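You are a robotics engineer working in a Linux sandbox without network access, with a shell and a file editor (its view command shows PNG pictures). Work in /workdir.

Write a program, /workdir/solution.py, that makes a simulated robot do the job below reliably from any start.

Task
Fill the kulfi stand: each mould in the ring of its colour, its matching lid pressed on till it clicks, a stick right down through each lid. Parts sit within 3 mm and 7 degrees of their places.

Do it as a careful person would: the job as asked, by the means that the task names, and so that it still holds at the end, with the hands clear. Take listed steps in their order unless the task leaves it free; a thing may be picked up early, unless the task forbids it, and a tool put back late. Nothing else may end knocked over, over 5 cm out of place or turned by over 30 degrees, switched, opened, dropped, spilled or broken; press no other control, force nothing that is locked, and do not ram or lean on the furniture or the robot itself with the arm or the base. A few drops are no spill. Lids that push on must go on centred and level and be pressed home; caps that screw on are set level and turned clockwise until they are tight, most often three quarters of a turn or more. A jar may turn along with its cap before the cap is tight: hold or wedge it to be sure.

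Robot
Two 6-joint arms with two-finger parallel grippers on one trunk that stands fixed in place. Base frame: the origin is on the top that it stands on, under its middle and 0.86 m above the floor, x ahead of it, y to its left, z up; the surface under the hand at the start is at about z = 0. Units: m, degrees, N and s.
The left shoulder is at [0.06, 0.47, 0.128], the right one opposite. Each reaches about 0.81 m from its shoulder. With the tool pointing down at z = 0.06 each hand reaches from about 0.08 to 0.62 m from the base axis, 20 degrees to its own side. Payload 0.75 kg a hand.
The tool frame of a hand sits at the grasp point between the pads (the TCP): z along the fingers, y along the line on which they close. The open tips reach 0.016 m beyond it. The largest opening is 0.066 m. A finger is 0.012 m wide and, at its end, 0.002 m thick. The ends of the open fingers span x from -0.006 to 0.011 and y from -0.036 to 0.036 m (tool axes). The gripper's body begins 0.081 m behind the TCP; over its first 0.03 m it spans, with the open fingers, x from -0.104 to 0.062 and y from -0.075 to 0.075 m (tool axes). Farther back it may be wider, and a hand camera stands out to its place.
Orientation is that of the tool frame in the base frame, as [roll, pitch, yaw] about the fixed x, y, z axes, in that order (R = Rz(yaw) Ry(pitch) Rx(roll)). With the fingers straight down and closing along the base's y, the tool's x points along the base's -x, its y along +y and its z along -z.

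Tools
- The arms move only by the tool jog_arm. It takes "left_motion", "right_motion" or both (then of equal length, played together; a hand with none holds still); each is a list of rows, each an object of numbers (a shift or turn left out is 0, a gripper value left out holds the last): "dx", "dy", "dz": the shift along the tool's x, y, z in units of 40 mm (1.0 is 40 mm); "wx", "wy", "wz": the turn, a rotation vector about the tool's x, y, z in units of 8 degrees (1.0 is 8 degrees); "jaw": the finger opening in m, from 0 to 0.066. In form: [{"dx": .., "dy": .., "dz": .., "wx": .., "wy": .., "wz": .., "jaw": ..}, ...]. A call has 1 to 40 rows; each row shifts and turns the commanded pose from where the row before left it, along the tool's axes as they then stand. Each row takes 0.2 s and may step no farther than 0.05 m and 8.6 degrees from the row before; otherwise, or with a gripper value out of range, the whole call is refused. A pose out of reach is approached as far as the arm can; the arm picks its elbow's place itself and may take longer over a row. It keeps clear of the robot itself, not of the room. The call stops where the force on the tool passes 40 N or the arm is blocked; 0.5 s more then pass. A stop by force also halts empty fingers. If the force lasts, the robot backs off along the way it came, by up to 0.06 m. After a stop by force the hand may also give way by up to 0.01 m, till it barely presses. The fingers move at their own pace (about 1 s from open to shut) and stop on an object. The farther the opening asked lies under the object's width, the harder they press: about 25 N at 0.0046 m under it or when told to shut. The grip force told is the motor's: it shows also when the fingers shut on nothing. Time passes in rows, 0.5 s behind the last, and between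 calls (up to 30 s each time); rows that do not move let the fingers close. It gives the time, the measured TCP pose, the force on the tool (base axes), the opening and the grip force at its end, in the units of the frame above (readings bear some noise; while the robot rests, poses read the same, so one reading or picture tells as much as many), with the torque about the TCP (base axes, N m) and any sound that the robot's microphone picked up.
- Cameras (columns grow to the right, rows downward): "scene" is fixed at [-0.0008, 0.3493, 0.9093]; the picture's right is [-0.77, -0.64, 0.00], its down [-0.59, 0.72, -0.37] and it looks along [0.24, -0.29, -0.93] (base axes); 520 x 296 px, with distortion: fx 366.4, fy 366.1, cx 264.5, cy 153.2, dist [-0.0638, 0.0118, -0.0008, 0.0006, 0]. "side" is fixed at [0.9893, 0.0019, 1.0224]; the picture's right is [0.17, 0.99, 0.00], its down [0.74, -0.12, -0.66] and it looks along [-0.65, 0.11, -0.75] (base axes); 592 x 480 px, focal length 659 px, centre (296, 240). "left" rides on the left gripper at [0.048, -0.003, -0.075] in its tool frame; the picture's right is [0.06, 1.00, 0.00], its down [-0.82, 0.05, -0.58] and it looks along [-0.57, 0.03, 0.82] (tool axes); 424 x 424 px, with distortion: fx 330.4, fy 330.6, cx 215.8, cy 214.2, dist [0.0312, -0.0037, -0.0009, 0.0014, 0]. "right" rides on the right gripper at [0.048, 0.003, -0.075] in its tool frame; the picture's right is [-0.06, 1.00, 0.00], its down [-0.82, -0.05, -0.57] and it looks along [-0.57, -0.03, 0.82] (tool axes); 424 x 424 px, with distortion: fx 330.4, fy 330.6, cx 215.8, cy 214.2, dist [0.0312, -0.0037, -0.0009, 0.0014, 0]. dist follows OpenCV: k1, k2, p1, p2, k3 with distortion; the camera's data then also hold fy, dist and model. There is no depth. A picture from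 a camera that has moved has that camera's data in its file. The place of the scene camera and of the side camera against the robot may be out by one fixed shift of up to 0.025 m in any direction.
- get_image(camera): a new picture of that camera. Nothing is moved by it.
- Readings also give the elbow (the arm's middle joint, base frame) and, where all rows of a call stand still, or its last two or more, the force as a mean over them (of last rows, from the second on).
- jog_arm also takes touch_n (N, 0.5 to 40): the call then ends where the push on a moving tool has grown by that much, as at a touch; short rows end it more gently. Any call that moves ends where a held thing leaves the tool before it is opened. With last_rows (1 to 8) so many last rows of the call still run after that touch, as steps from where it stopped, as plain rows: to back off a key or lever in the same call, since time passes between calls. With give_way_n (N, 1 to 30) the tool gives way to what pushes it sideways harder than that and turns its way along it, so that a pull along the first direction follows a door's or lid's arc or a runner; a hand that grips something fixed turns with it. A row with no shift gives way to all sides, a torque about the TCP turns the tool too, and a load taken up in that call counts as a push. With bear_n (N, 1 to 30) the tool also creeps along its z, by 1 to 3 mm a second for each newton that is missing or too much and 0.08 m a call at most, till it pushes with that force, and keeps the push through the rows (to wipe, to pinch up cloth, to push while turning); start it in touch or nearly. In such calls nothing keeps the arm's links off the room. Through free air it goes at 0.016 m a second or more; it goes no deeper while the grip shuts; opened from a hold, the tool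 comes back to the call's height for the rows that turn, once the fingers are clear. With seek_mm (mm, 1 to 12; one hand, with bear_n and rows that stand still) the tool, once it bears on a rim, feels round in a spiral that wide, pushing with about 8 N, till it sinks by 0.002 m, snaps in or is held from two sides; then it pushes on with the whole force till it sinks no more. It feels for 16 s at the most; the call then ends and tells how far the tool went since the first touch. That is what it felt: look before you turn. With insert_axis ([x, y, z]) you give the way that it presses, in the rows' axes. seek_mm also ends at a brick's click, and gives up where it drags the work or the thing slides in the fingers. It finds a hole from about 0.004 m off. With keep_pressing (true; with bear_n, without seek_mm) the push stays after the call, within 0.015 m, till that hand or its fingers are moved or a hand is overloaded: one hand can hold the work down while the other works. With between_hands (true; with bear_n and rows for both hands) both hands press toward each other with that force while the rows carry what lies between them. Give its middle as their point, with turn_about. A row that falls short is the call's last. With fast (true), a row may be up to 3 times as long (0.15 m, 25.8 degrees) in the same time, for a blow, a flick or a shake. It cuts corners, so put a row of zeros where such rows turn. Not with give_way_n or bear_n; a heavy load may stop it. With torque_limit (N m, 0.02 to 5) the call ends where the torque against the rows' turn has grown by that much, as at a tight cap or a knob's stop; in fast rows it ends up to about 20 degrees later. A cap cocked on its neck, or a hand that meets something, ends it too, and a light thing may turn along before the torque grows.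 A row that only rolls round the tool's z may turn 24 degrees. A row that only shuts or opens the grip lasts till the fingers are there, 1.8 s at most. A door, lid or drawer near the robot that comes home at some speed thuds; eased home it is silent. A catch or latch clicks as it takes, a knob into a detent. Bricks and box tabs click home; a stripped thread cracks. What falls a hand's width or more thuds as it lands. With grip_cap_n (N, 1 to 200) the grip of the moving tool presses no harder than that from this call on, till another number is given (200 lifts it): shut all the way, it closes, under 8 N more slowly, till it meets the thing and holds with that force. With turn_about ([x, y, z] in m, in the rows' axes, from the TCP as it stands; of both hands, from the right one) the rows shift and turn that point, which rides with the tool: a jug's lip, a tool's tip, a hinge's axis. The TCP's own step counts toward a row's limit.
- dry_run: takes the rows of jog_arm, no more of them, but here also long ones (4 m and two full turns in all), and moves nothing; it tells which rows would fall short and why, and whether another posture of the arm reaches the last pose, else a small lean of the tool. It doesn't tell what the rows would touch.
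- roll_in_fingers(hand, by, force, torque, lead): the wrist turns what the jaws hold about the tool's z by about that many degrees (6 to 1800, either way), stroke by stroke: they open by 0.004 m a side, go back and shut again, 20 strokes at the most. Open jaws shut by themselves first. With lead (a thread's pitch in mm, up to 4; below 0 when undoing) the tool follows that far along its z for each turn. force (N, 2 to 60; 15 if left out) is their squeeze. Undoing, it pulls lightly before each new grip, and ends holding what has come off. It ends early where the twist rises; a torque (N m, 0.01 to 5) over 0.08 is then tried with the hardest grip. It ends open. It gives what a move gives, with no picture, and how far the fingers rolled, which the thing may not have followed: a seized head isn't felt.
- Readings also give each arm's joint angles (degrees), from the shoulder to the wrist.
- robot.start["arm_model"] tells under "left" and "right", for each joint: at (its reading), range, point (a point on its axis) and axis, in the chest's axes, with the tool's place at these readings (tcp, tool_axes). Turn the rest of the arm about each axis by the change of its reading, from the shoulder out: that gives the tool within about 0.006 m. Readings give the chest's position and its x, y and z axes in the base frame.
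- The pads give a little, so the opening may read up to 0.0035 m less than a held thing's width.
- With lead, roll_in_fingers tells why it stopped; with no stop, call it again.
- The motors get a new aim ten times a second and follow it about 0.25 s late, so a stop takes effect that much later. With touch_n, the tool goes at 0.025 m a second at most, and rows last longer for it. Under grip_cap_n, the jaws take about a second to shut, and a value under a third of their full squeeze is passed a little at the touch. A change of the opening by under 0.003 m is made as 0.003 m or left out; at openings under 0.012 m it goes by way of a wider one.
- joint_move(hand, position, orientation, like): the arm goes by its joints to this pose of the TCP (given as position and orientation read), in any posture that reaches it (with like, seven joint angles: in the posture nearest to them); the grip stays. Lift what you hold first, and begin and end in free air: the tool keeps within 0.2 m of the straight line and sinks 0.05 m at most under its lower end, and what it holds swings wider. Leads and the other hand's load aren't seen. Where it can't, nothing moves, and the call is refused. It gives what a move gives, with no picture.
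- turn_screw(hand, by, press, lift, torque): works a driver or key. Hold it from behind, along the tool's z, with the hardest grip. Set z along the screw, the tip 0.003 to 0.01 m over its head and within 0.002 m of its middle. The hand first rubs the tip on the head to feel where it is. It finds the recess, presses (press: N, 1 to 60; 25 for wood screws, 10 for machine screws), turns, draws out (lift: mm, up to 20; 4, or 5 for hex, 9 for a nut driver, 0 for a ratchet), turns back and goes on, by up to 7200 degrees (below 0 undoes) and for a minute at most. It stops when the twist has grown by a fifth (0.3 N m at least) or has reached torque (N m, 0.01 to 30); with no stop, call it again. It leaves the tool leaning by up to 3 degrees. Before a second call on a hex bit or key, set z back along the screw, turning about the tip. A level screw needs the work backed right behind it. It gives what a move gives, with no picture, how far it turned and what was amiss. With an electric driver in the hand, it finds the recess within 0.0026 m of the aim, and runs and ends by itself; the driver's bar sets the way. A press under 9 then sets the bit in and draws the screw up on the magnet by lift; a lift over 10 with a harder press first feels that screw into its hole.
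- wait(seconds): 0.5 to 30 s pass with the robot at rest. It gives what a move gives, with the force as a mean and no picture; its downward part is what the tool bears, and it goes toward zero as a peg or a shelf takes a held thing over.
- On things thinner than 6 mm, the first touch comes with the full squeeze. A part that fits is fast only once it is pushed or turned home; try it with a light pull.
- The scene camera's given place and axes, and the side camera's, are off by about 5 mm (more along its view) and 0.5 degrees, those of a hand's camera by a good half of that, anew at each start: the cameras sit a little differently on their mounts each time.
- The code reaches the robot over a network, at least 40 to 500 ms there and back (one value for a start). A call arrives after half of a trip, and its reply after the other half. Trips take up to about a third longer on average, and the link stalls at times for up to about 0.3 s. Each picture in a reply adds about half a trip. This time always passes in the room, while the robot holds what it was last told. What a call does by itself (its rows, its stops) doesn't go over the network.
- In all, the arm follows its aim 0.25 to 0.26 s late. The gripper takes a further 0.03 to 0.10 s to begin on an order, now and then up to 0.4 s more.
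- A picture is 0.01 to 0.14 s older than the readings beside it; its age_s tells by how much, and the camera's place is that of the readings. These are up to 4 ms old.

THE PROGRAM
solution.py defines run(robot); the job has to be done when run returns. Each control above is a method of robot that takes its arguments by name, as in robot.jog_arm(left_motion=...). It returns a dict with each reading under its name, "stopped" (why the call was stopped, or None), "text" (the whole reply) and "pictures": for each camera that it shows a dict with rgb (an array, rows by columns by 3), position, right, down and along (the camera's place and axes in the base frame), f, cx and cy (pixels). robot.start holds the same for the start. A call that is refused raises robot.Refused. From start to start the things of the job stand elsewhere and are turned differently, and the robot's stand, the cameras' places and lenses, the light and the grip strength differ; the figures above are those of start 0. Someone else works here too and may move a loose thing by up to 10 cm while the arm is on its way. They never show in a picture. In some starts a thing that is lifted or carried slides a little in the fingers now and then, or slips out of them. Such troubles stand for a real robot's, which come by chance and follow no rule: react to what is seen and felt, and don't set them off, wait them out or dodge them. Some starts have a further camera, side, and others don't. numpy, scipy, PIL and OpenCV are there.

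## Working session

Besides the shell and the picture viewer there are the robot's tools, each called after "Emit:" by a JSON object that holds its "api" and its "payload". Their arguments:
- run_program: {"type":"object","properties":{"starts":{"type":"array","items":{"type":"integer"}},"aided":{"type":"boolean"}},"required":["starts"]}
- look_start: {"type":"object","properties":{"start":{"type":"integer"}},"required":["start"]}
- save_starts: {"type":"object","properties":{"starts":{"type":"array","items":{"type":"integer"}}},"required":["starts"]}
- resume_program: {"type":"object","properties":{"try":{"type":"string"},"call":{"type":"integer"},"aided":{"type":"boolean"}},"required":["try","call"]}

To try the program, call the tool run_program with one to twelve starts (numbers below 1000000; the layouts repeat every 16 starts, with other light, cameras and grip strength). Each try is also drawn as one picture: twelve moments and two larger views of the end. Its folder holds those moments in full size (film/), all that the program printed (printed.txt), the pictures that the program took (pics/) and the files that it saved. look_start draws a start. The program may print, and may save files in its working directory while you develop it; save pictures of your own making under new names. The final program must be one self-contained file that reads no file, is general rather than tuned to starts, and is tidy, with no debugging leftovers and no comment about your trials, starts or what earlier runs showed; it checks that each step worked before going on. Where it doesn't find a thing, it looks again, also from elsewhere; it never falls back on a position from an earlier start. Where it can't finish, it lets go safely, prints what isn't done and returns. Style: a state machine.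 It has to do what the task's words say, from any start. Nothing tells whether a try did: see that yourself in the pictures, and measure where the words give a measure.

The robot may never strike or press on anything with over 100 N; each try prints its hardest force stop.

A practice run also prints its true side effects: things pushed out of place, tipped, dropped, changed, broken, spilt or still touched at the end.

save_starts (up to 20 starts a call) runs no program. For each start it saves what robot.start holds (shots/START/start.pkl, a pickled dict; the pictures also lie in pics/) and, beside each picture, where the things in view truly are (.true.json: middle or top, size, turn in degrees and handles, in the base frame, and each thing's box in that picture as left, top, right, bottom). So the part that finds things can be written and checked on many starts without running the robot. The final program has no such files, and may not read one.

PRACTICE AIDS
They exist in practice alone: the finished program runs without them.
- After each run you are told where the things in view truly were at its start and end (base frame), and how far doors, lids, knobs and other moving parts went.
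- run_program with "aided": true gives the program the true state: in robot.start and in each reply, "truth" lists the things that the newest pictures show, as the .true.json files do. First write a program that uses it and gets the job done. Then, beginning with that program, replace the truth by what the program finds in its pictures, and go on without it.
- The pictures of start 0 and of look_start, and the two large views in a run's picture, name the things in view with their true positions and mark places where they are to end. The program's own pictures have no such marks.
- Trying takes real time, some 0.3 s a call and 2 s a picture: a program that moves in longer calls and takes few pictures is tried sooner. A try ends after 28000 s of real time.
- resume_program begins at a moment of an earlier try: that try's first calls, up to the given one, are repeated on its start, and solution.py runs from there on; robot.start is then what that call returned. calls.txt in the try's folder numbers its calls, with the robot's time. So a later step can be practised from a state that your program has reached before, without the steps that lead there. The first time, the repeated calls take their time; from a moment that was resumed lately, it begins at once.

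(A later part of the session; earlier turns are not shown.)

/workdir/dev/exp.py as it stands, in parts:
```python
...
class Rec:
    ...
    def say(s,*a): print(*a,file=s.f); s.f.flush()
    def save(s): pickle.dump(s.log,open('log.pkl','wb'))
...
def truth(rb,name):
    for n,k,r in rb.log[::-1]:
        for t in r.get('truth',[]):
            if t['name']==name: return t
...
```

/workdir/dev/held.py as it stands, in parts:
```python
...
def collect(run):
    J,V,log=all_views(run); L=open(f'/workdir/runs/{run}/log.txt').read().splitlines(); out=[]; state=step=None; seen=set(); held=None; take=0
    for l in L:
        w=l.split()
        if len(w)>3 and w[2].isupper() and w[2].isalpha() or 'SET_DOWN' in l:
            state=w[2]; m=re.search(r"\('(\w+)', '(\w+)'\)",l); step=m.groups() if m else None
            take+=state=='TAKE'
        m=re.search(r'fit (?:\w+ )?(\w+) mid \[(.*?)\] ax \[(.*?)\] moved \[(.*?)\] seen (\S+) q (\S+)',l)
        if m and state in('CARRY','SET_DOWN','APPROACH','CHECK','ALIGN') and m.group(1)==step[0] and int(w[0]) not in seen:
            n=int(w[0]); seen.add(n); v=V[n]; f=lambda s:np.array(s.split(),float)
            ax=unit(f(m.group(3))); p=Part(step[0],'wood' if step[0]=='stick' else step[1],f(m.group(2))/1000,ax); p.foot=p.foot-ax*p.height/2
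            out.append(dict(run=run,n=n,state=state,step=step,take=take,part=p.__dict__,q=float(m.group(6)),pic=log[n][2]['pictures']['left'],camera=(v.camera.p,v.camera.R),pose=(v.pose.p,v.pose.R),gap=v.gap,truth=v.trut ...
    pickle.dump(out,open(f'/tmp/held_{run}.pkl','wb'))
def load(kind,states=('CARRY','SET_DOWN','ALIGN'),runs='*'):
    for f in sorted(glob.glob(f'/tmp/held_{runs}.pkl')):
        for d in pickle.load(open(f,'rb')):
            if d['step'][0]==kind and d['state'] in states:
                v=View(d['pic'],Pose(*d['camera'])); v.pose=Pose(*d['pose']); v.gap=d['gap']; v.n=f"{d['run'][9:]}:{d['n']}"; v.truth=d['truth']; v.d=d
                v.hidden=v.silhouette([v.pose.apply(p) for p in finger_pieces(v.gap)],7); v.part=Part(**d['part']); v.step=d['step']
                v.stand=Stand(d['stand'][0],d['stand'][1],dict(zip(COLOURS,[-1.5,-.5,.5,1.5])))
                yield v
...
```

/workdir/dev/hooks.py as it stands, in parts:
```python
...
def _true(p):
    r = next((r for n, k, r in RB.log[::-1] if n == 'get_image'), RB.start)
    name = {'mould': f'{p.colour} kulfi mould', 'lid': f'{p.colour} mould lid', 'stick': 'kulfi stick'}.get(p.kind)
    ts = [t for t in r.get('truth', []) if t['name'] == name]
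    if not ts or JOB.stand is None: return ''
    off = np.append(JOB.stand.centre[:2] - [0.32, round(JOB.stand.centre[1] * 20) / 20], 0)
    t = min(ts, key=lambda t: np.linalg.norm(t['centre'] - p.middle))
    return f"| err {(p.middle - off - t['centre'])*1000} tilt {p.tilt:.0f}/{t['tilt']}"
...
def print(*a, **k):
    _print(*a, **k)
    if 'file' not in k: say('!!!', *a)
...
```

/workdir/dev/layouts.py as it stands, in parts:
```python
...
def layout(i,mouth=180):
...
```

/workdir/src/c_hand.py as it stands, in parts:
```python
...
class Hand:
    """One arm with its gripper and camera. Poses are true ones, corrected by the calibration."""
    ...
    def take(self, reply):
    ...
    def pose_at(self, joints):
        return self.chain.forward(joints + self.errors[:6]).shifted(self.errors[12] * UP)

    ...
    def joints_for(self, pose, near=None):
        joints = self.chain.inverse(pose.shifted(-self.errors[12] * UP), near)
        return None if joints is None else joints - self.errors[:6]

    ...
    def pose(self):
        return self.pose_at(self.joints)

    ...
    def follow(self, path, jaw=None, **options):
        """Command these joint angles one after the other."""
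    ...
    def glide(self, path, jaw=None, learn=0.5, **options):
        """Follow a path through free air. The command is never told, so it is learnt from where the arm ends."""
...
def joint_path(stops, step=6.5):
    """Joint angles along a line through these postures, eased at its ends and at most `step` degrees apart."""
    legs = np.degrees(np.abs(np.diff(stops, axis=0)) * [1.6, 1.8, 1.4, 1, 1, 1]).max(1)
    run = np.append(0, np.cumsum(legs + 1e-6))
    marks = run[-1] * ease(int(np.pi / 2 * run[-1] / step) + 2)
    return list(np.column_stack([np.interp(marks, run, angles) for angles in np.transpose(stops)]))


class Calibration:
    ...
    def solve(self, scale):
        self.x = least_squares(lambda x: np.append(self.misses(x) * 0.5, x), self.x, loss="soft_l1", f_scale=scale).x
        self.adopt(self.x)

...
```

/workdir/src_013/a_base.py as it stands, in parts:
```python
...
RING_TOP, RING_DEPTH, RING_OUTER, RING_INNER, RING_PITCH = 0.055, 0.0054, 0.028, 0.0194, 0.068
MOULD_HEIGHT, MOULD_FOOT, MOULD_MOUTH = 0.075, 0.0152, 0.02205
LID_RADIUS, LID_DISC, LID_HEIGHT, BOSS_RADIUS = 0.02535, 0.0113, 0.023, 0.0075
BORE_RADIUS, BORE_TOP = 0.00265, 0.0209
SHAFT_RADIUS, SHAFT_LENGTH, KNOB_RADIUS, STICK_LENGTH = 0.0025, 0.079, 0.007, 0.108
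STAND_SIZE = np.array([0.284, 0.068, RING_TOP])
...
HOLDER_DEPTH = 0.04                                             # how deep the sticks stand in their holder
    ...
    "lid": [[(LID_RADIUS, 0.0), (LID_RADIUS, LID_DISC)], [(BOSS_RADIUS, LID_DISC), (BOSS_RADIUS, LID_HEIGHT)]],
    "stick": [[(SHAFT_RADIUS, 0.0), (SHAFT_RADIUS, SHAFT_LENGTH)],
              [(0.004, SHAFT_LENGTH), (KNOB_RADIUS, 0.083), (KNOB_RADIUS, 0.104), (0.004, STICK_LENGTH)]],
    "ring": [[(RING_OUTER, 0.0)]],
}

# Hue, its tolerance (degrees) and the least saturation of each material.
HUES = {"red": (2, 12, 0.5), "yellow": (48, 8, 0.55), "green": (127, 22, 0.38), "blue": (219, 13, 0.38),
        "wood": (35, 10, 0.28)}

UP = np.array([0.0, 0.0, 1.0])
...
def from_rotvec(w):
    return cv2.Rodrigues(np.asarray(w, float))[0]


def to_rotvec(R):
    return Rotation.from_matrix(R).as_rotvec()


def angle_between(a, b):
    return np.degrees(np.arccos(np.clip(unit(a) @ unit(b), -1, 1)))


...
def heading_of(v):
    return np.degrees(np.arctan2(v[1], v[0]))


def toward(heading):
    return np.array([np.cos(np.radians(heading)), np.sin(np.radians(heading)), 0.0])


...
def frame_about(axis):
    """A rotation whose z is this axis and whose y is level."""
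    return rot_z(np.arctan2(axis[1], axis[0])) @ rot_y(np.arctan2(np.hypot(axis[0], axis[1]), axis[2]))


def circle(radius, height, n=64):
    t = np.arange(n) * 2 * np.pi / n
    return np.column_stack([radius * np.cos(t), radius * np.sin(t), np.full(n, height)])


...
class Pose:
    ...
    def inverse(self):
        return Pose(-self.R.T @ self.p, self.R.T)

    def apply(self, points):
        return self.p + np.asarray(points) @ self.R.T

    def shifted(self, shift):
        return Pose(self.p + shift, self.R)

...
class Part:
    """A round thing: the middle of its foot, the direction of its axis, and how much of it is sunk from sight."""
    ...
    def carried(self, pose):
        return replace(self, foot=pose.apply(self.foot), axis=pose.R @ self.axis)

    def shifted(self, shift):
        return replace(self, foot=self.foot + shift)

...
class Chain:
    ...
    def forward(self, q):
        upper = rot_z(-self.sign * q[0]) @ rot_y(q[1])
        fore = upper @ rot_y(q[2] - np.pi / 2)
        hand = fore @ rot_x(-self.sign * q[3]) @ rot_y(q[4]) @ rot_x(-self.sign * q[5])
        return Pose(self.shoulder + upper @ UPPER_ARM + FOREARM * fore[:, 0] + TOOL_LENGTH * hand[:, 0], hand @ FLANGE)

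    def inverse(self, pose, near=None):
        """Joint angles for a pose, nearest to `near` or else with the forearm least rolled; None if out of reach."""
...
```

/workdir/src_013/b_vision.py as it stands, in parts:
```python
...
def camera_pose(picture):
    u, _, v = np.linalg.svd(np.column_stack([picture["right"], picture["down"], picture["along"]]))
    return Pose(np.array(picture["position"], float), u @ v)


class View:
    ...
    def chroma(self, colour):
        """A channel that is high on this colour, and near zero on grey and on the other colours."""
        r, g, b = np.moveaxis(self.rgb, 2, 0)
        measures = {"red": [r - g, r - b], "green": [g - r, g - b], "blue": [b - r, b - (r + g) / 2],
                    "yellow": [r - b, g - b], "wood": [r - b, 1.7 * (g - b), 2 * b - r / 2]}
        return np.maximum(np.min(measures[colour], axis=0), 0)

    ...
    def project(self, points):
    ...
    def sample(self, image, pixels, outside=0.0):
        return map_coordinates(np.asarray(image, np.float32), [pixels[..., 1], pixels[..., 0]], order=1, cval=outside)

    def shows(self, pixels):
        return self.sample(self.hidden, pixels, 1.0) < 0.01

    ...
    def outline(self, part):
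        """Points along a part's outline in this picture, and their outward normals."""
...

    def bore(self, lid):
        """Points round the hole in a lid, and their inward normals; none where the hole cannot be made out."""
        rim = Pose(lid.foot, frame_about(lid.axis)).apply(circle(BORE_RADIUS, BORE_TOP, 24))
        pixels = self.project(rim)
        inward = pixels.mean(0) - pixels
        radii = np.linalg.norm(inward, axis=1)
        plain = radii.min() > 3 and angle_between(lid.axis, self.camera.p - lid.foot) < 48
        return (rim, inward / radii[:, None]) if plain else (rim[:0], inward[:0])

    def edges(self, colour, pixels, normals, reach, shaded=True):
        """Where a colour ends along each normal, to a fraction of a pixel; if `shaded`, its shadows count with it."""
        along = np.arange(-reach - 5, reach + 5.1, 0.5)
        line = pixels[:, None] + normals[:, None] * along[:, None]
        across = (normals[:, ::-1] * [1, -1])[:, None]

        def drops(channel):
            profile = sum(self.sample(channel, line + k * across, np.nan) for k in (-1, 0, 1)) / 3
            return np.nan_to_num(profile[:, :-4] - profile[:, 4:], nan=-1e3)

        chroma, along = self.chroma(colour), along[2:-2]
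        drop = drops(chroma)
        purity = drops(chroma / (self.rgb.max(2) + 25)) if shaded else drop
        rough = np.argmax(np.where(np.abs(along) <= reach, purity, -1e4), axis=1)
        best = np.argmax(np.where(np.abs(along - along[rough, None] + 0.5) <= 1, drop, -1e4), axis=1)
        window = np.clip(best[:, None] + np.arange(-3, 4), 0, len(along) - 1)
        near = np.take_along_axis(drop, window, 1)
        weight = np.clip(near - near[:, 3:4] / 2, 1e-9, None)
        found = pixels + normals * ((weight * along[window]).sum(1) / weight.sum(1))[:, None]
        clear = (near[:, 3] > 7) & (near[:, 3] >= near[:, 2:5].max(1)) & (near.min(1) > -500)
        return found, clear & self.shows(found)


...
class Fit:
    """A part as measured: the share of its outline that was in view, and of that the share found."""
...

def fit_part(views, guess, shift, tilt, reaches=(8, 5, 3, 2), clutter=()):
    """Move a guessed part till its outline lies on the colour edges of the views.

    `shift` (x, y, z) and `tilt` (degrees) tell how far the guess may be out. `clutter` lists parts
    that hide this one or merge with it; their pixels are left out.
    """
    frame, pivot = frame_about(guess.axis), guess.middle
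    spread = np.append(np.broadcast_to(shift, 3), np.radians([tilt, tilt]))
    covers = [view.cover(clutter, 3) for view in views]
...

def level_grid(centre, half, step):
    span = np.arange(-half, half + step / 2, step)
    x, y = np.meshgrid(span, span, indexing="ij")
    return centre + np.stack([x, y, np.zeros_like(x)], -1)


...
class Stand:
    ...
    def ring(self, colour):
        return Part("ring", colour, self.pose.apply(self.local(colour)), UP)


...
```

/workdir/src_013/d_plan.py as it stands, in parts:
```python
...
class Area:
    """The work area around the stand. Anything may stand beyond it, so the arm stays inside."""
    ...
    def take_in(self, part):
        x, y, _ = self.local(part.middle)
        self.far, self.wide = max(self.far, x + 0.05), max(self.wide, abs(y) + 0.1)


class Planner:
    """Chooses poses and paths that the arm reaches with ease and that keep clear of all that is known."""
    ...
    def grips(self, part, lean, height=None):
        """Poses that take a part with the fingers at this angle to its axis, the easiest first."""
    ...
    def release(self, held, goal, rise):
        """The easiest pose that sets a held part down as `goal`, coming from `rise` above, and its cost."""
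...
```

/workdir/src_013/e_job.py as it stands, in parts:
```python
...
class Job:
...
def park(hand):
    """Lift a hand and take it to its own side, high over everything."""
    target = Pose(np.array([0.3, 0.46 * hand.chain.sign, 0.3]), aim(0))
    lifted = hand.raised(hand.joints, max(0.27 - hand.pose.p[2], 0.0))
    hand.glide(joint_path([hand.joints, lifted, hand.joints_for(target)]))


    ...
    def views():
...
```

```bash
cd /workdir/dev && cat > t_noise.py <<'P'
from exp import *
for run in sys.argv[1:]:
    log=pickle.load(open(f'/workdir/runs/{run}/log.pkl','rb'))
    class R: start=log[0][2]
    H=Hand(R,'left'); D=[];E=[];F=[];last=None
    for n,k,r in log[1:]:
        if 'left_position' in r:
            H.take(r); told=np.radians(np.delete(r['left_joint angles'],2)); P=H.chain.forward(H.joints); T=H.chain.forward(told)
            D.append(np.r_[np.degrees(H.joints-told),(P.p-T.p)*1000]); last=(P,T)
        if n=='get_image' and k['camera']=='left':
            C=camera_pose(r['pictures']['left'])@H.mount.inverse()
            E.append(np.r_[(C.p-last[0].p)*1000,np.degrees(to_rotvec(C.R@last[0].R.T))]); F.append(np.r_[(C.p-last[1].p)*1000,np.degrees(to_rotvec(C.R@last[1].R.T))])
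    print(run,'exact-told',np.mean(D,0),np.std(D,0))
    if E: print('  cam-read',np.mean(E,0),np.std(E,0),'\n  cam-told',np.mean(F,0),np.std(F,0))
print(log[5][2].keys()); print(log[5][2].get('text'))
P
python3 t_noise.py 013_start1 013_start3 014_start1 014_start2
```

```text
013_start1 exact-told [-0.   -0.11  0.08 -0.   -0.01  0.04 -0.26  0.27  0.32] [0.04 0.04 0.06 0.05 0.06 0.05 0.24 0.22 0.31]
  cam-read [-0.02 -0.18  0.34 -0.08 -0.04 -0.01] [0.28 0.25 0.21 0.07 0.06 0.04] 
  cam-told [-0.3   0.07  0.64 -0.1  -0.06  0.03] [0.36 0.27 0.33 0.11 0.08 0.05]
013_start3 exact-told [ 0.   -0.11  0.07  0.    0.    0.05 -0.26  0.24  0.31] [0.04 0.04 0.06 0.05 0.06 0.05 0.25 0.23 0.29]
  cam-read [ 0.21  0.07 -0.1   0.05 -0.03 -0.01] [0.25 0.28 0.27 0.06 0.06 0.04] 
  cam-told [-0.03  0.29  0.19  0.03 -0.06  0.04] [0.32 0.26 0.36 0.05 0.06 0.06]
014_start1 exact-told [ 0.01 -0.11  0.07 -0.01  0.    0.06 -0.32  0.29  0.3 ] [0.04 0.04 0.06 0.08 0.05 0.09 0.22 0.25 0.3 ]
014_start2 exact-told [ 0.   -0.11  0.08  0.   -0.    0.04 -0.31  0.27  0.29] [0.04 0.04 0.05 0.09 0.05 0.1  0.24 0.24 0.3 ]
dict_keys(['stopped', 'text', 'clock', 'left_position', 'left_orientation', 'left_ft_force', 'left_ft_torque', 'left_finger_gap', 'left_gripper_force', 'left_joint angles', 'left_elbow', 'right_position', 'right_orientation', 'right_ft_force', 'right_ft_torque', 'right_finger_gap', 'right_gripper_force', 'right_joint angles', 'right_elbow', "left joints allow a turn about the tool's z of", 'chest position', 'chest axes', 'truth', 'pictures'])
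clock: 14.1
left_position: [0.3206, 0.3519, 0.2156]
left_orientation: [-179.6, 0.2, -179.9]
left_ft_force: [0.1, -0.6, 1.5]
left_ft_torque: [0.1, 0.12, -0.04]
left_finger_gap: 0.0661
left_gripper_force: 0.1
left_joint angles: [24.2, -13.9, 0.0, 107.4, 0.3, 86.2, 24.2]
left_elbow: [0.0469, 0.4762, 0.434]
right_position: [0.2995, -0.4609, 0.2998]
right_orientation: [-179.9, 0.0, -180.0]
right_ft_force: [1.4, 0.3, 1.5]
right_ft_torque: [0.04, -0.01, 0.01]
right_finger_gap: 0.0661
right_gripper_force: 0.1
right_joint angles: [2.4, -21.0, 0.0, 97.5, -0.2, 103.5, 2.3]
right_elbow: [0.008, -0.4719, 0.4289]
left joints allow a turn about the tool's z of: [200.0, -150.0]
chest position: [0.0001, 0.0, 0.1281]
chest axes: [[1.0, 0.0, 0.0], [0.0, 1.0, 0.0], [0.0, 0.0, 1.0]]
```

```bash
cd /workdir && cat > solution.py <<'P'
import sys; sys.path.insert(0,'/workdir/dev')
from exp import *
def run(robot):
    rb=Rec(robot); H=Hand(rb,'left'); O=Hand(rb,'right'); park(O)
    try:
        T=Pose(np.array([0.32,0.148,0.215]),aim(-45,0)); q=H.joints_for(T.shifted(0.02*UP))
        H.glide(joint_path([H.joints,q])); goal=H.joints_for(T); behind=H.joints_for(T.shifted(0.005*UP)); start = behind + np.radians(0.35) * np.where(behind > goal, 1, -1)
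        def rep(t): rb.say(t,(H.pose.p-T.p)*1000,np.degrees(to_rotvec(H.pose.R@T.R.T)),np.degrees(H.joints-goal),H.force)
        for name,step,dwell in (('fast',1.0,0),('dwell',1.0,4),('slow',0.25,0)):
            for k in range(7):
                H.glide([start,start,*joint_path([start,goal],step),*[goal]*dwell],learn=0.0); rep(name)
        for k in range(5): H.follow([H.aimed]); rep('still')
        for k in range(3): H.take(rb.wait(seconds=1)); rep('wait')
        for k in range(12): H.follow([H.joints_for(H.pose_at(H.aimed).shifted(-0.0005*UP))]); rep('down.5')
        for k in range(16): H.follow([H.joints_for(H.pose_at(H.aimed).shifted([0.0003,0.0003,0]))]); rep('side.3')
    finally: rb.save()
P
```

```text
(no output)
```

Emit:
{"api": "run_program", "payload": {"starts": [1], "aided": true}}

```text
start 1: the program ran to its end; ended at 97 s after 59 calls; force stops 0; side effects: none; picture: runs/015_start1/film.png
truly, at the start (base frame, m): red kulfi mould middle [0.184, 0.134, 0.046], turned -109.0 degrees; kulfi stick middle [0.236, -0.025, 0.062], turned -90.0 degrees; yellow kulfi mould middle [0.22, 0.335, 0.046], turned -90.0 degrees; kulfi stick middle [0.296, -0.024, 0.062], turned -90.0 degrees; green kulfi mould middle [0.22, 0.065, 0.046], turned -90.0 degrees; kulfi stick middle [0.356, -0.024, 0.062], turned -90.0 degrees; blue kulfi mould middle [0.22, 0.245, 0.046], turned -90.0 degrees; kulfi stick middle [0.416, -0.024, 0.062], turned -90.0 degrees; red mould lid middle [0.368, 0.439, 0.02], turned -80.0 degrees; yellow mould lid middle [0.422, 0.049, 0.02], turned 76.0 degrees; green mould lid middle [0.265, 0.415, 0.02], turned -90.0 degrees; blue mould lid middle [0.482, 0.277, 0.018], turned 76.0 degrees; coconut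 scraper crank middle [0.46, -0.177, 0.11], turned to 0.0 degrees (shut 0.0, open 360.0); grey parts board middle [0.325, 0.2, 0.024], turned -90.0 degrees; kulfi stand middle [0.32, 0.2, 0.032], turned -90.0 degrees; coconut half middle [0.24, -0.24, 0.025], turned -90.0 degrees
truly, at the end (base frame, m): red kulfi mould middle [0.184, 0.134, 0.046], turned -109.0 degrees; kulfi stick middle [0.236, -0.025, 0.062], turned -90.0 degrees; yellow kulfi mould middle [0.22, 0.335, 0.046], turned -90.0 degrees; kulfi stick middle [0.296, -0.024, 0.062], turned -90.0 degrees; green kulfi mould middle [0.22, 0.065, 0.046], turned -90.0 degrees; kulfi stick middle [0.356, -0.024, 0.062], turned -90.0 degrees; blue kulfi mould middle [0.22, 0.245, 0.046], turned -90.0 degrees; kulfi stick middle [0.416, -0.024, 0.062], turned -90.0 degrees; red mould lid middle [0.368, 0.439, 0.02], turned -80.0 degrees; yellow mould lid middle [0.422, 0.049, 0.02], turned 76.0 degrees; green mould lid middle [0.265, 0.415, 0.02], turned -90.0 degrees; blue mould lid middle [0.482, 0.277, 0.018], turned 76.0 degrees; kulfi stand middle [0.32, 0.2, 0.032], turned -90.0 degrees; grey parts board middle [0.325, 0.2, 0.024], turned -90.0 degrees; spice box lid middle [0.3, -0.53, 0.072], turned -90.0 degrees; round spice box middle [0.3, -0.53, 0.028], turned -90.0 degrees
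truly, parts that move: coconut scraper crank turns from 0 (shut) to 360 (open) degrees: 0 at the start, 0 to 0 on the way, 0 at the end
```

```bash
cd /workdir && cat runs/015_start1/log.txt
```

```text
fast [ 0.5  0.6 -0.4] [0.   0.14 0.  ] [-0.16  0.03  0.03  0.11  0.02 -0.16] [ 4.  -4.   1.2]
fast [ 0.2 -0.1  1.2] [ 0.21  0.21 -0.1 ] [-0.03  0.26 -0.58  0.03  0.62 -0.13] [ 3.5 -3.3  1.9]
fast [-0.6  0.3  0.5] [-0.07 -0.07 -0.3 ] [ 0.04 -0.19  0.17 -0.01 -0.08 -0.26] [ 3.5 -5.   1.7]
fast [-0.5 -0.5 -0. ] [ 0.07  0.07 -0.2 ] [ 0.09  0.09 -0.12  0.01  0.13 -0.11] [ 5.5 -4.9  2.3]
fast [ 0.  -0.8 -0.4] [-0.07  0.07 -0.1 ] [ 0.02  0.12 -0.09  0.1  -0.04 -0.08] [ 3.6 -4.5  1.6]
fast [-0.4 -0.5  0.7] [0.   0.14 0.  ] [ 0.03  0.09 -0.26  0.11  0.26  0.03] [ 4.2 -5.2  2.2]
fast [0.3 0.6 2. ] [ 0.    0.14 -0.1 ] [-0.14  0.01 -0.4   0.11  0.48 -0.24] [ 3.9 -4.3  1.9]
dwell [-0.2 -0.1  0.9] [ 0.07  0.07 -0.1 ] [ 0.03  0.06 -0.26  0.01  0.3  -0.07] [ 3.7 -4.3  1.9]
dwell [-0.8 -0.7  0.9] [-0.07  0.07 -0.1 ] [ 0.1   0.   -0.18  0.1   0.16  0.  ] [ 3.3 -3.7  1.7]
dwell [-0.2  0.7  1.4] [-0.07  0.07  0.1 ] [-0.09 -0.14 -0.07  0.1   0.2   0.01] [ 4.7 -4.7  2.9]
dwell [-0.9 -1.3  1.4] [-0.07  0.07 -0.2 ] [ 0.16  0.09 -0.39  0.1   0.29 -0.04] [ 3.  -3.9  0.8]
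dwell [0.1 0.5 1.2] [-0.07  0.07  0.1 ] [-0.1  -0.07 -0.13  0.1   0.19 -0.  ] [ 4.5 -4.8  1.8]
dwell [-0.2  0.6  1.4] [ 0.07  0.07 -0.3 ] [-0.04 -0.05 -0.2   0.01  0.35 -0.34] [ 4.  -4.6  2.6]
dwell [-0.5  0.6  1.9] [-0.    0.14  0.  ] [-0.05 -0.09 -0.24  0.11  0.42 -0.05] [ 4.2 -5.1  1.9]
slow [-0.1 -0.1  1.9] [-0.14  0.   -0.1 ] [-0.02 -0.07 -0.27  0.09  0.23 -0.12] [ 3.2 -4.1  1.8]
slow [0.9 0.2 1.8] [-0.07  0.21  0.  ] [-0.22  0.14 -0.54  0.21  0.48 -0.21] [ 4.3 -3.6  1.5]
slow [-0.7  0.2  1.2] [ 0.07  0.07 -0.1 ] [ 0.05 -0.05 -0.16  0.01  0.31 -0.05] [ 3.3 -5.   1.3]
slow [-1.  -0.7  1.3] [-0.28  0.28 -0.5 ] [-0.02 -0.04 -0.19  0.4   0.19 -0.52] [ 3.6 -4.3  1.3]
slow [0.4 0.1 1.8] [ 0.    0.14 -0.1 ] [-0.1   0.1  -0.49  0.11  0.47 -0.2 ] [ 3.4 -3.6  1.4]
slow [0.8 0.1 1.4] [-0.14  0.14 -0.2 ] [-0.19  0.08 -0.37  0.2   0.28 -0.39] [ 4.6 -4.6  0.6]
slow [ 0.1 -0.1  0.8] [-0.07  0.35 -0.2 ] [-0.16  0.15 -0.36  0.32  0.38 -0.35] [ 4.  -4.   1.5]
still [0.  0.  0.8] [-0.07  0.35 -0.2 ] [-0.15  0.12 -0.32  0.32  0.37 -0.35] [ 2.9 -3.9  1.9]
still [-0.1  0.   0.8] [-0.07  0.35 -0.2 ] [-0.14  0.11 -0.3   0.32  0.36 -0.34] [ 3.3 -4.6  1.2]
still [-0.2  0.1  0.9] [-0.14  0.28 -0.3 ] [-0.14  0.01 -0.19  0.31  0.25 -0.43] [ 3.2 -5.   1.1]
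still [-0.3  0.1  0.9] [-0.14  0.28 -0.3 ] [-0.13 -0.   -0.17  0.31  0.24 -0.42] [ 3.5 -3.6  0.2]
still [-0.3  0.1  1. ] [-0.14  0.28 -0.3 ] [-0.13 -0.   -0.19  0.31  0.26 -0.42] [ 3.2 -3.   0.3]
wait [-0.4  0.2  1.1] [-0.14  0.28 -0.3 ] [-0.12 -0.03 -0.17  0.31  0.27 -0.42] [ 3.2 -3.1  1. ]
wait [-0.5  0.2  1.2] [-0.14  0.28 -0.3 ] [-0.11 -0.04 -0.17  0.31  0.28 -0.41] [ 2.8 -3.6  0.3]
wait [-0.6  0.3  1.4] [-0.14  0.28 -0.3 ] [-0.11 -0.07 -0.17  0.31  0.31 -0.41] [ 1.6 -2.6  0.6]
down.5 [-0.6  0.3  1.4] [-0.14  0.28 -0.3 ] [-0.11 -0.07 -0.17  0.31  0.31 -0.41] [ 2.7 -2.2  2.3]
down.5 [-0.4 -0.   1.4] [-0.28  0.14 -0.3 ] [-0.1  -0.14 -0.07  0.29  0.08 -0.39] [ 3.4 -3.5  2.1]
down.5 [-0.5 -0.3  0.9] [-0.28  0.14 -0.2 ] [-0.06 -0.11 -0.02  0.29  0.   -0.26] [ 3.5 -3.   2.3]
down.5 [-0.7 -0.2  0.7] [-0.28  0.14 -0.2 ] [-0.05 -0.15  0.07  0.29 -0.05 -0.24] [ 4.  -3.7  2.5]
down.5 [-1.1 -0.2 -0.5] [-0.21  0.21 -0.2 ] [-0.01 -0.13  0.28  0.3  -0.18 -0.21] [ 3.9 -4.2  2.6]
down.5 [-1.1 -0.1 -0.5] [-0.21  0.21 -0.2 ] [-0.02 -0.15  0.3   0.3  -0.18 -0.21] [ 2.9 -3.2  1.2]
down.5 [-1.2 -0.1 -0.5] [-0.21  0.21 -0.2 ] [-0.01 -0.16  0.32  0.3  -0.19 -0.2 ] [ 1.7 -2.8  1.2]
down.5 [-1.  -0.4 -0.8] [-0.35  0.21 -0.2 ] [-0.04 -0.16  0.38  0.39 -0.36 -0.24] [ 3.3 -3.7  2.6]
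down.5 [-1.  -0.3 -0.8] [-0.35  0.21 -0.3 ] [-0.05 -0.18  0.4   0.39 -0.36 -0.35] [ 2.  -4.2  1.3]
down.5 [-1.2  0.2 -1.9] [-0.35  0.21 -0.3 ] [-0.08 -0.28  0.76  0.39 -0.61 -0.38] [ 4.  -3.6  1.7]
down.5 [-1.3  0.2 -1.9] [-0.35  0.21 -0.3 ] [-0.07 -0.3   0.77  0.39 -0.62 -0.37] [ 1.6 -2.4  0.3]
down.5 [-1.  -0.1 -2. ] [-0.42  0.14 -0.2 ] [-0.07 -0.28  0.77  0.38 -0.73 -0.27] [ 3.  -3.6  1.4]
side.3 [-1.1 -0.  -3.5] [-0.35  0.21 -0.2 ] [-0.07 -0.24  1.    0.39 -0.9  -0.27] [ 3.7 -3.6  1.5]
side.3 [-1.2 -0.  -3.5] [-0.35  0.21 -0.2 ] [-0.06 -0.25  1.02  0.39 -0.91 -0.26] [ 2.6 -4.4  1.7]
side.3 [-1.   0.3 -3.5] [-0.35  0.21 -0.3 ] [-0.11 -0.27  1.05  0.39 -0.91 -0.41] [ 2.2 -3.4  0.5]
side.3 [-1.   0.4 -3.5] [-0.35  0.21 -0.3 ] [-0.11 -0.29  1.07  0.39 -0.92 -0.42] [ 2.2 -2.2  0.5]
side.3 [-1.1  0.4 -3.5] [-0.35  0.21 -0.3 ] [-0.1  -0.3   1.09  0.39 -0.92 -0.41] [ 1.4 -2.   1.3]
side.3 [-1.1  0.5 -3.5] [-0.42  0.14 -0.3 ] [-0.11 -0.39  1.2   0.38 -1.05 -0.41] [ 2.8 -3.3  1. ]
side.3 [ 0.1  1.6 -3.4] [-0.42  0.14 -0.2 ] [-0.33 -0.41  1.21  0.38 -1.04 -0.54] [ 2.6 -2.7 -0.2]
side.3 [ 0.1  1.7 -3.4] [-0.42  0.14 -0.2 ] [-0.34 -0.42  1.23  0.38 -1.05 -0.55] [ 2.5 -3.3  0.7]
side.3 [ 0.1  1.7 -3.4] [-0.42  0.14 -0.2 ] [-0.34 -0.42  1.23  0.38 -1.05 -0.55] [ 1.9 -1.9  0. ]
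side.3 [ 0.   1.8 -3.3] [-0.42  0.14 -0.2 ] [-0.34 -0.45  1.25  0.38 -1.04 -0.54] [ 2.1 -2.4  0.9]
side.3 [ 0.   1.8 -3.3] [-0.42  0.14 -0.2 ] [-0.34 -0.45  1.25  0.38 -1.04 -0.54] [ 2.3 -2.2  1.3]
side.3 [ 0.8  2.3 -3.1] [-0.42  0.14 -0.2 ] [-0.47 -0.43  1.18  0.38 -0.99 -0.67] [ 0.9 -0.9 -0.6]
side.3 [ 0.8  2.3 -3.1] [-0.42  0.14 -0.2 ] [-0.47 -0.43  1.18  0.38 -0.99 -0.67] [ 1.5 -2.   0.1]
side.3 [ 1.8  3.5 -3.1] [-0.42  0.14 -0.2 ] [-0.68 -0.49  1.26  0.38 -1.01 -0.89] [ 1.4 -1.1  0.2]
side.3 [ 2.   3.6 -3. ] [-0.42  0.14 -0.2 ] [-0.71 -0.48  1.23  0.38 -0.99 -0.92] [-0.4 -0.9 -0.5]
side.3 [ 2.4  3.8 -3.2] [-0.42  0.14 -0.2 ] [-0.78 -0.46  1.24  0.38 -1.02 -0.98] [ 2.6 -1.9  0.6]
```

```bash
cd /workdir
python3 - <<'P'
s=open('src/a_base.py').read()
s=s.replace('''"stick": [[(SHAFT_RADIUS, 0.0), (SHAFT_RADIUS, SHAFT_LENGTH)],''','''"stick": [[(0.0006, 0.0), (SHAFT_RADIUS, POINT_LENGTH), (SHAFT_RADIUS, SHAFT_LENGTH)],''')
s=s.replace('''    "ring": [[(RING_OUTER, 0.0)]],
}
''','''    "ring": [[(RING_OUTER, 0.0)]],
    "holder": [[(0.038, 0.0), (0.038, HOLDER_DEPTH)]],
}

# The radius and height of the circle that shows inside a part: a mould's floor and a lid's hole.
INSIDE = {"mould": (0.013, 0.003), "lid": (0.00265, 0.0209)}
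''')
s=s.replace('''BORE_RADIUS, BORE_TOP = 0.00265, 0.0209
SHAFT_RADIUS, SHAFT_LENGTH, KNOB_RADIUS, STICK_LENGTH = 0.0025, 0.079, 0.007, 0.108''','''SHAFT_RADIUS, POINT_LENGTH, SHAFT_LENGTH, KNOB_RADIUS, STICK_LENGTH = 0.0025, 0.005, 0.079, 0.007, 0.108''')
open('src/a_base.py','w').write(s)
s=open('src/b_vision.py').read()
a=s.index('    def bore('); b=s.index('    def edges(')
s=s[:a]+'''    def inside(self, part):
        """Points round the circle inside a part, and their inward normals, as far as it can be made out."""
        body = Pose(part.foot, frame_about(part.axis))
        rim, eye = circle(*INSIDE[part.kind], 48 if part.kind == "mould" else 24), body.inverse().apply(self.camera.p)
        pixels = self.project(body.apply(rim))
        inward = pixels.mean(0) - pixels
        radii = np.linalg.norm(inward, axis=1)
        plain = np.full(len(rim), radii.min() > 3 and angle_between(eye, UP) < 48)
        if part.kind == "mould":
            at_mouth = rim + (eye - rim) * (MOULD_HEIGHT - rim[0, 2]) / (eye[2] - rim[0, 2])
            plain &= np.hypot(at_mouth[:, 0], at_mouth[:, 1]) < MOULD_MOUTH - 0.004
        return body.apply(rim[plain]), inward[plain] / radii[plain, None]

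'''+s[b:]
a=s.index('def fit_part('); b=s.index('def level_grid(')
s=s[:a]+'''def fit_part(views, guess, shift, tilt, reaches=(8, 5, 3, 2), clutter=(), about=None):
    """Move a guessed part till its edges lie on the colour edges of the views.

    `shift` and `tilt` (degrees) tell how far the guess may be out, along and about the axes of the pose `about`.
    `clutter` lists parts that hide this one or merge with it; their pixels are left out.
    """
    about = about or Pose(guess.middle, np.eye(3))
    spread = np.append(np.broadcast_to(shift, 3), np.radians(np.broadcast_to(tilt, 3)))
    covers = [view.cover(clutter, 3) for view in views]

    def motion(x):
        return about @ Pose(x[:3] * spread[:3], from_rotvec(x[3:] * spread[3:])) @ about.inverse()

    def misses(x, matches):
        moved = motion(x)
        return np.concatenate([((view.project(moved.apply(points)) - found) * normals).sum(1)
                               for view, points, found, normals in matches])

    def worth(points):
        """A stick's point alone tells how long it looks, so it counts for more."""
        return np.where((guess.kind == "stick") & ((points - guess.foot) @ guess.axis < POINT_LENGTH - 1e-4), 5.0, 1.0)

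    x = np.zeros(6)
    for reach in reaches:
        matches, total, visible = [], 0, 0
        part, back = guess.carried(motion(x)), motion(x).inverse()
        for view, cover in zip(views, covers):
            for outer in (True, False) if part.kind in INSIDE else (True,):
                points, normals = view.outline(part) if outer else view.inside(part)
                pixels, points = view.project(points), back.apply(points)
                shown = view.shows(pixels) & ~(outer & (view.sample(cover, pixels) > 0.01))
                found, clear = view.edges(part.colour, pixels, normals, reach, outer and part.kind != "stick")
                matches.append((view, points[shown & clear], found[shown & clear], normals[shown & clear]))
                total, visible = total + worth(points).sum(), visible + worth(points[shown]).sum()
        counts = worth(np.vstack([match[1] for match in matches]))
        if len(counts) < 10:
            return Fit(guess, visible / max(total, 1), 0.0)
        for _ in range(4):
            error = misses(x, matches)
            slope = np.column_stack([(misses(x + 1e-3 * e, matches) - error) / 1e-3 for e in np.eye(6)])
            weight = 0.3 * counts / (1 + (error / (0.3 * reach)) ** 2)
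            x = x - np.linalg.solve(slope.T @ (slope * weight[:, None]) + np.eye(6), slope.T @ (weight * error) + x)
    return Fit(guess.carried(motion(x)), visible / total, float(counts @ (np.abs(misses(x, matches)) < 1.2) / visible))


'''+s[b:]
open('src/b_vision.py','w').write(s)
P
cd dev && cat > t_floor.py <<'P'
from held import *
# radial profile of channels round the floor circle of moulds whose pose is well known
rows=[]
for v in load('mould',('CARRY','SET_DOWN','APPROACH','CHECK')):
    p=v.part; t=v.truth.get(f'{p.colour} kulfi mould')
    if t is None or abs(p.tilt-t['tilt'])>1.5 : continue
    P,N=v.inside(p)
    if len(P)<20: continue
    px=v.project(P); ok=v.shows(px)
    if ok.sum()<15: continue
    f,c=v.edges(p.colour,px,N,4,False); d=((f-px)*N).sum(1)
    al=np.arange(-6,6.1,1.5); prof=[v.sample(v.chroma(p.colour),px[ok]+a*N[ok]).mean() for a in al]
    print(v.n,v.d['state'][:5],p.colour[:3],len(P),ok.sum(),(c&ok).sum(),'med %.1f'%(np.median(d[c&ok]) if (c&ok).any() else 99),np.round(prof).astype(int))
P
python3 t_floor.py | head -60
```

```text
0:22 APPRO red 29 29 15 med -0.6 [42 39 35 31 24 19 18 19 20]
0:43 APPRO gre 27 27 3 med -0.6 [17 15 14 12  9  7  7  7  8]
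0:66 APPRO blu 26 26 6 med -0.5 [22 20 18 16 12  9  9 10 11]
1:22 APPRO red 26 26 18 med -0.6 [40 37 34 29 23 18 17 18 20]
1:45 APPRO yel 26 26 11 med -0.5 [33 30 27 22 16 13 14 16 18]
1:67 APPRO gre 25 25 4 med -0.5 [17 16 15 12  9  6  6  6  7]
1:89 APPRO blu 27 27 8 med -0.6 [25 23 21 18 14 12 11 12 13]
11:22 APPRO red 25 25 17 med -0.5 [33 30 27 23 16 11 11 12 14]
11:41 APPRO yel 26 26 10 med -0.8 [24 21 19 16 11  8  9 10 12]
11:61 APPRO gre 24 24 0 med 99.0 [9 8 7 5 3 2 2 3 3]
11:85 APPRO blu 26 26 7 med -0.3 [16 15 13 11  8  5  5  6  7]
3:22 APPRO red 26 26 25 med -0.1 [46 43 40 34 25 17 15 16 18]
3:44 APPRO gre 26 26 12 med -0.5 [22 20 18 15 10  6  5  6  7]
3:67 APPRO yel 24 24 9 med -0.8 [42 40 37 34 29 26 26 27 28]
3:130 APPRO blu 27 27 5 med -0.3 [28 26 24 21 19 17 17 17 18]
4:22 APPRO red 26 26 10 med -0.7 [30 27 25 22 17 14 15 16 17]
4:42 APPRO yel 25 25 11 med -0.7 [35 32 29 26 20 17 18 19 20]
4:63 APPRO gre 25 25 5 med -0.6 [15 14 12 10  7  6  6  6  7]
4:87 APPRO blu 26 26 5 med -0.9 [24 23 21 18 14 11 11 12 13]
5:22 APPRO red 29 29 23 med -0.4 [47 44 40 35 25 18 17 19 21]
5:45 APPRO yel 29 29 15 med -0.8 [35 32 28 24 18 15 15 16 18]
5:65 APPRO gre 27 27 11 med -0.3 [21 20 18 16 10  7  6  7  8]
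5:86 APPRO blu 28 28 10 med -0.7 [30 28 26 23 19 15 16 17 18]
7:22 APPRO gre 27 27 7 med -0.7 [20 19 17 14 10  7  7  8  9]
7:48 APPRO blu 27 27 9 med -0.7 [29 27 25 22 18 16 16 16 17]
8:22 APPRO red 24 24 19 med -0.5 [38 35 33 28 20 14 14 16 18]
8:45 APPRO gre 23 23 2 med -0.8 [16 14 13 10  7  5  4  5  6]
8:109 APPRO yel 23 23 17 med -0.6 [33 31 28 24 17 13 14 15 16]
8:168 APPRO blu 22 22 0 med 99.0 [23 22 20 19 17 16 16 17 17]
8:179 SET_D blu 48 48 1 med 0.8 [32 31 30 29 29 28 27 27 26]
```

```bash
cd /workdir/dev && cat t_plan.py layouts.py | head -70
```

```text
from layouts import *
import time
def desc(H,P):
    if P is None: return 'None'
    z=P.R[:,2]; hd=heading_of(np.cross(P.R[:,1],UP)); ln=np.degrees(np.arctan2(z@toward(hd),-z[2]))
    return f"hd{hd:5.0f} ln{ln:4.0f} roll{np.degrees(np.arcsin(P.R[2,1])):4.0f} x{P.apply(HAND_BODY)[:,0].max()*1000:.0f} q{np.degrees(H.joints_for(P)).round().astype(int).tolist()}"
RISE={k:DEPTH[k]+HOVER for k in DEPTH}
for i in map(int,sys.argv[1:]):
    s,H,S,parts=layout(i); A=Area(S); holders=[p.foot for p in parts if p.kind=='stick']; seated=[]
    print('layout',i)
    order=sorted([p for p in parts if p.kind=='mould'],key=lambda p:p.tilt>45)+[p for p in parts if p.kind=='lid']+[p for p in parts if p.kind=='stick'][::-1]
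    k=0
    for p in order:
        col=p.colour
        if p.kind=='stick': col=COLOURS[::-1][k]; k+=1
        z={'mould':.0175,'lid':.0835,'stick':.026}[p.kind]; goal=Part(p.kind,p.colour,S.ring(col).foot*[1,1,0]+z*UP,UP,0.0 if p.kind=='lid' else DEPTH[p.kind])
        parts.remove(p); A.take_in(p); t=time.time()
        Pl=Planner(H,A,parts+[q for q in seated if flat_distance(q.foot,goal.foot)>.01],holders)
        cost,G=Pl.transfer(p,goal,RISE[p.kind]); R=None
        if G is not None: R=Pl.release(p.carried(G.inverse()),goal,RISE[p.kind])[1]
        if p.kind=="mould" and cost>10:
            try:
                G2,spot=Pl.errand(p,goal,RISE[p.kind]); print('     relay',desc(H,G2),None if spot is None else ((spot.middle*1000).round(),round(heading_of(spot.axis)),desc(H,Pl.transfer(spot,goal,RISE[p.kind])[1])))
            except Setback as e: print('     !!',e)
        if cost>2.0 or len(sys.argv)<3: print(f"  {p.name:12s} {(p.middle*1000).round()} t{p.tilt:3.0f} c{cost:5.1f} {desc(H,G)} -> {desc(H,R)} {time.time()-t:.1f}s")
        seated.append(goal)
from exp import *
import json
def things(i):
    T={}
    for c in('scene','side','left','right'):
        for t in json.load(open(f'/workdir/shots/{i}/pics/000_{c}.true.json'))['things']: T[(t['name'],tuple(t['centre']))]=t
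    return list(T.values())
def layout(i,mouth=180):
    s=pickle.load(open(f'/workdir/shots/{i}/start.pkl','rb')); parts=[]; T=things(i)
    y0=round([t for t in T if t['name']=='kulfi stick'][0]['centre'][1]+.224,2)
    for t in T:
        w=t['name'].split(); c=np.array(t['centre'])
        if t['name'].endswith('kulfi mould'):
            ax=UP if t['tilt']<45 else unit(toward(mouth if np.isscalar(mouth) else mouth.get((i,w[0]),180))+0.1*UP); parts.append(Part('mould',w[0],c-ax*.0375,ax))
        elif t['name'].endswith('mould lid'):
            ax=rot_y(np.radians(t['tilt']))@UP; parts.append(Part('lid',w[0],c-ax*.0115,ax))
    parts+=[Part('stick','wood',np.array([x,y0-.224,.008]),UP,HOLDER_DEPTH) for x in(.236,.296,.356,.416)]
    S=Stand(np.array([.32,y0,RING_TOP]),90,dict(zip(COLOURS,[-1.5,-.5,.5,1.5])))
    class R: start=s
    return s,Hand(R,'left'),S,parts
```

```bash
cd /workdir/dev && cat > t_lean.py <<'P'
from layouts import *
from t_desc import desc
for i in (0,2,3,6,7,8,9,13,14,15):
    s,H,S,parts=layout(i); A=Area(S); holders=[p.foot for p in parts if p.kind=='stick']; seated=[]
    for p in parts: A.take_in(p)
    for p in sorted([p for p in parts if p.kind=='mould'],key=lambda p:p.tilt>45):
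        goal=Part(p.kind,p.colour,S.ring(p.colour).foot*[1,1,0]+.0175*UP,UP,MOULD_DEPTH); parts.remove(p)
        if p.tilt>45:
            Pl=Planner(H,A,parts+seated,holders); out=[]
            for lean in (-30,-35,-45,-55,-60,-65,-75,-85):
                g=Pl.grips(p,lean)[:1]
                out.append('%4.1f+%4.1f'%(g[0][0],Pl.release(p.carried(g[0][1].inverse()),goal,0.0625)[0]) if g else '    -    ')
            print(i,p.colour[:3],(p.middle*1000).round()[:2],' '.join(out))
        seated.append(goal)
P
cat > t_desc.py <<'P'
from exp import *
def desc(H,P):
    if P is None: return 'None'
    z=P.R[:,2]; hd=heading_of(np.cross(P.R[:,1],UP)); ln=np.degrees(np.arctan2(z@toward(hd),-z[2]))
    return f"hd{hd:5.0f} ln{ln:4.0f} roll{np.degrees(np.arcsin(P.R[2,1])):4.0f} x{P.apply(HAND_BODY)[:,0].max()*1000:.0f} q{np.degrees(H.joints_for(P)).round().astype(int).tolist()}"
P
python3 t_lean.py
```

```text
0 yel [133. 318.]     -         -         -         -         -         -         -      3.3+ inf
2 gre [138.  58.]     -         -         -         -      2.9+ 2.8  1.5+ inf  0.2+ inf  0.1+ inf
3 yel [126. 294.]     -      2.4+ 0.6  2.6+ 2.0  2.6+ 3.1  2.5+ inf  2.4+ inf  2.0+ inf  1.4+ inf
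3 blu [138. 222.]  2.4+ 0.7  1.1+ 1.5  0.7+ 1.8  0.5+ 2.5  0.4+ 2.7  0.3+ inf  0.2+ inf  0.1+ inf
6 yel [138. 287.]  2.7+ 0.6  2.5+ 1.0  1.3+ 2.0  1.1+ 2.9  1.1+ 3.1  1.0+ inf  0.5+ inf  0.2+ inf
7 red [120.  70.]     -         -         -      4.2+ 1.3  2.3+ 1.5  1.4+ inf  0.3+ inf  0.1+ inf
7 yel [120. 344.]     -         -         -         -         -         -         -         -    
8 yel [115. 339.]     -         -         -         -         -         -         -         -    
8 blu [130. 248.]  2.6+ 0.7  1.2+ 1.5  0.7+ 1.8  0.5+ 2.5  0.4+ 2.7  0.3+ inf  0.2+ inf  0.1+ inf
9 red [135. 209.]  2.4+ 0.6  1.1+ 0.7  0.7+ 0.9  0.5+ 1.3  0.4+ 3.5  0.3+ inf  0.2+ inf  0.1+ inf
13 blu [137. 272.]  2.6+ 0.7  1.2+ 1.5  0.7+ 1.8  0.5+ 2.5  0.4+ 2.7  0.3+ inf  0.2+ inf  0.1+ inf
14 yel [138. 281.]  2.4+ 0.6  1.5+ 1.0  1.2+ 2.2  0.9+ 2.7  0.7+ 2.9  0.5+ inf  0.2+ inf  0.1+ inf
15 blu [136. 244.]  2.4+ 0.7  1.1+ 1.5  0.7+ 1.8  0.5+ 2.5  0.4+ 2.7  0.3+ inf  0.2+ inf  0.1+ inf
```

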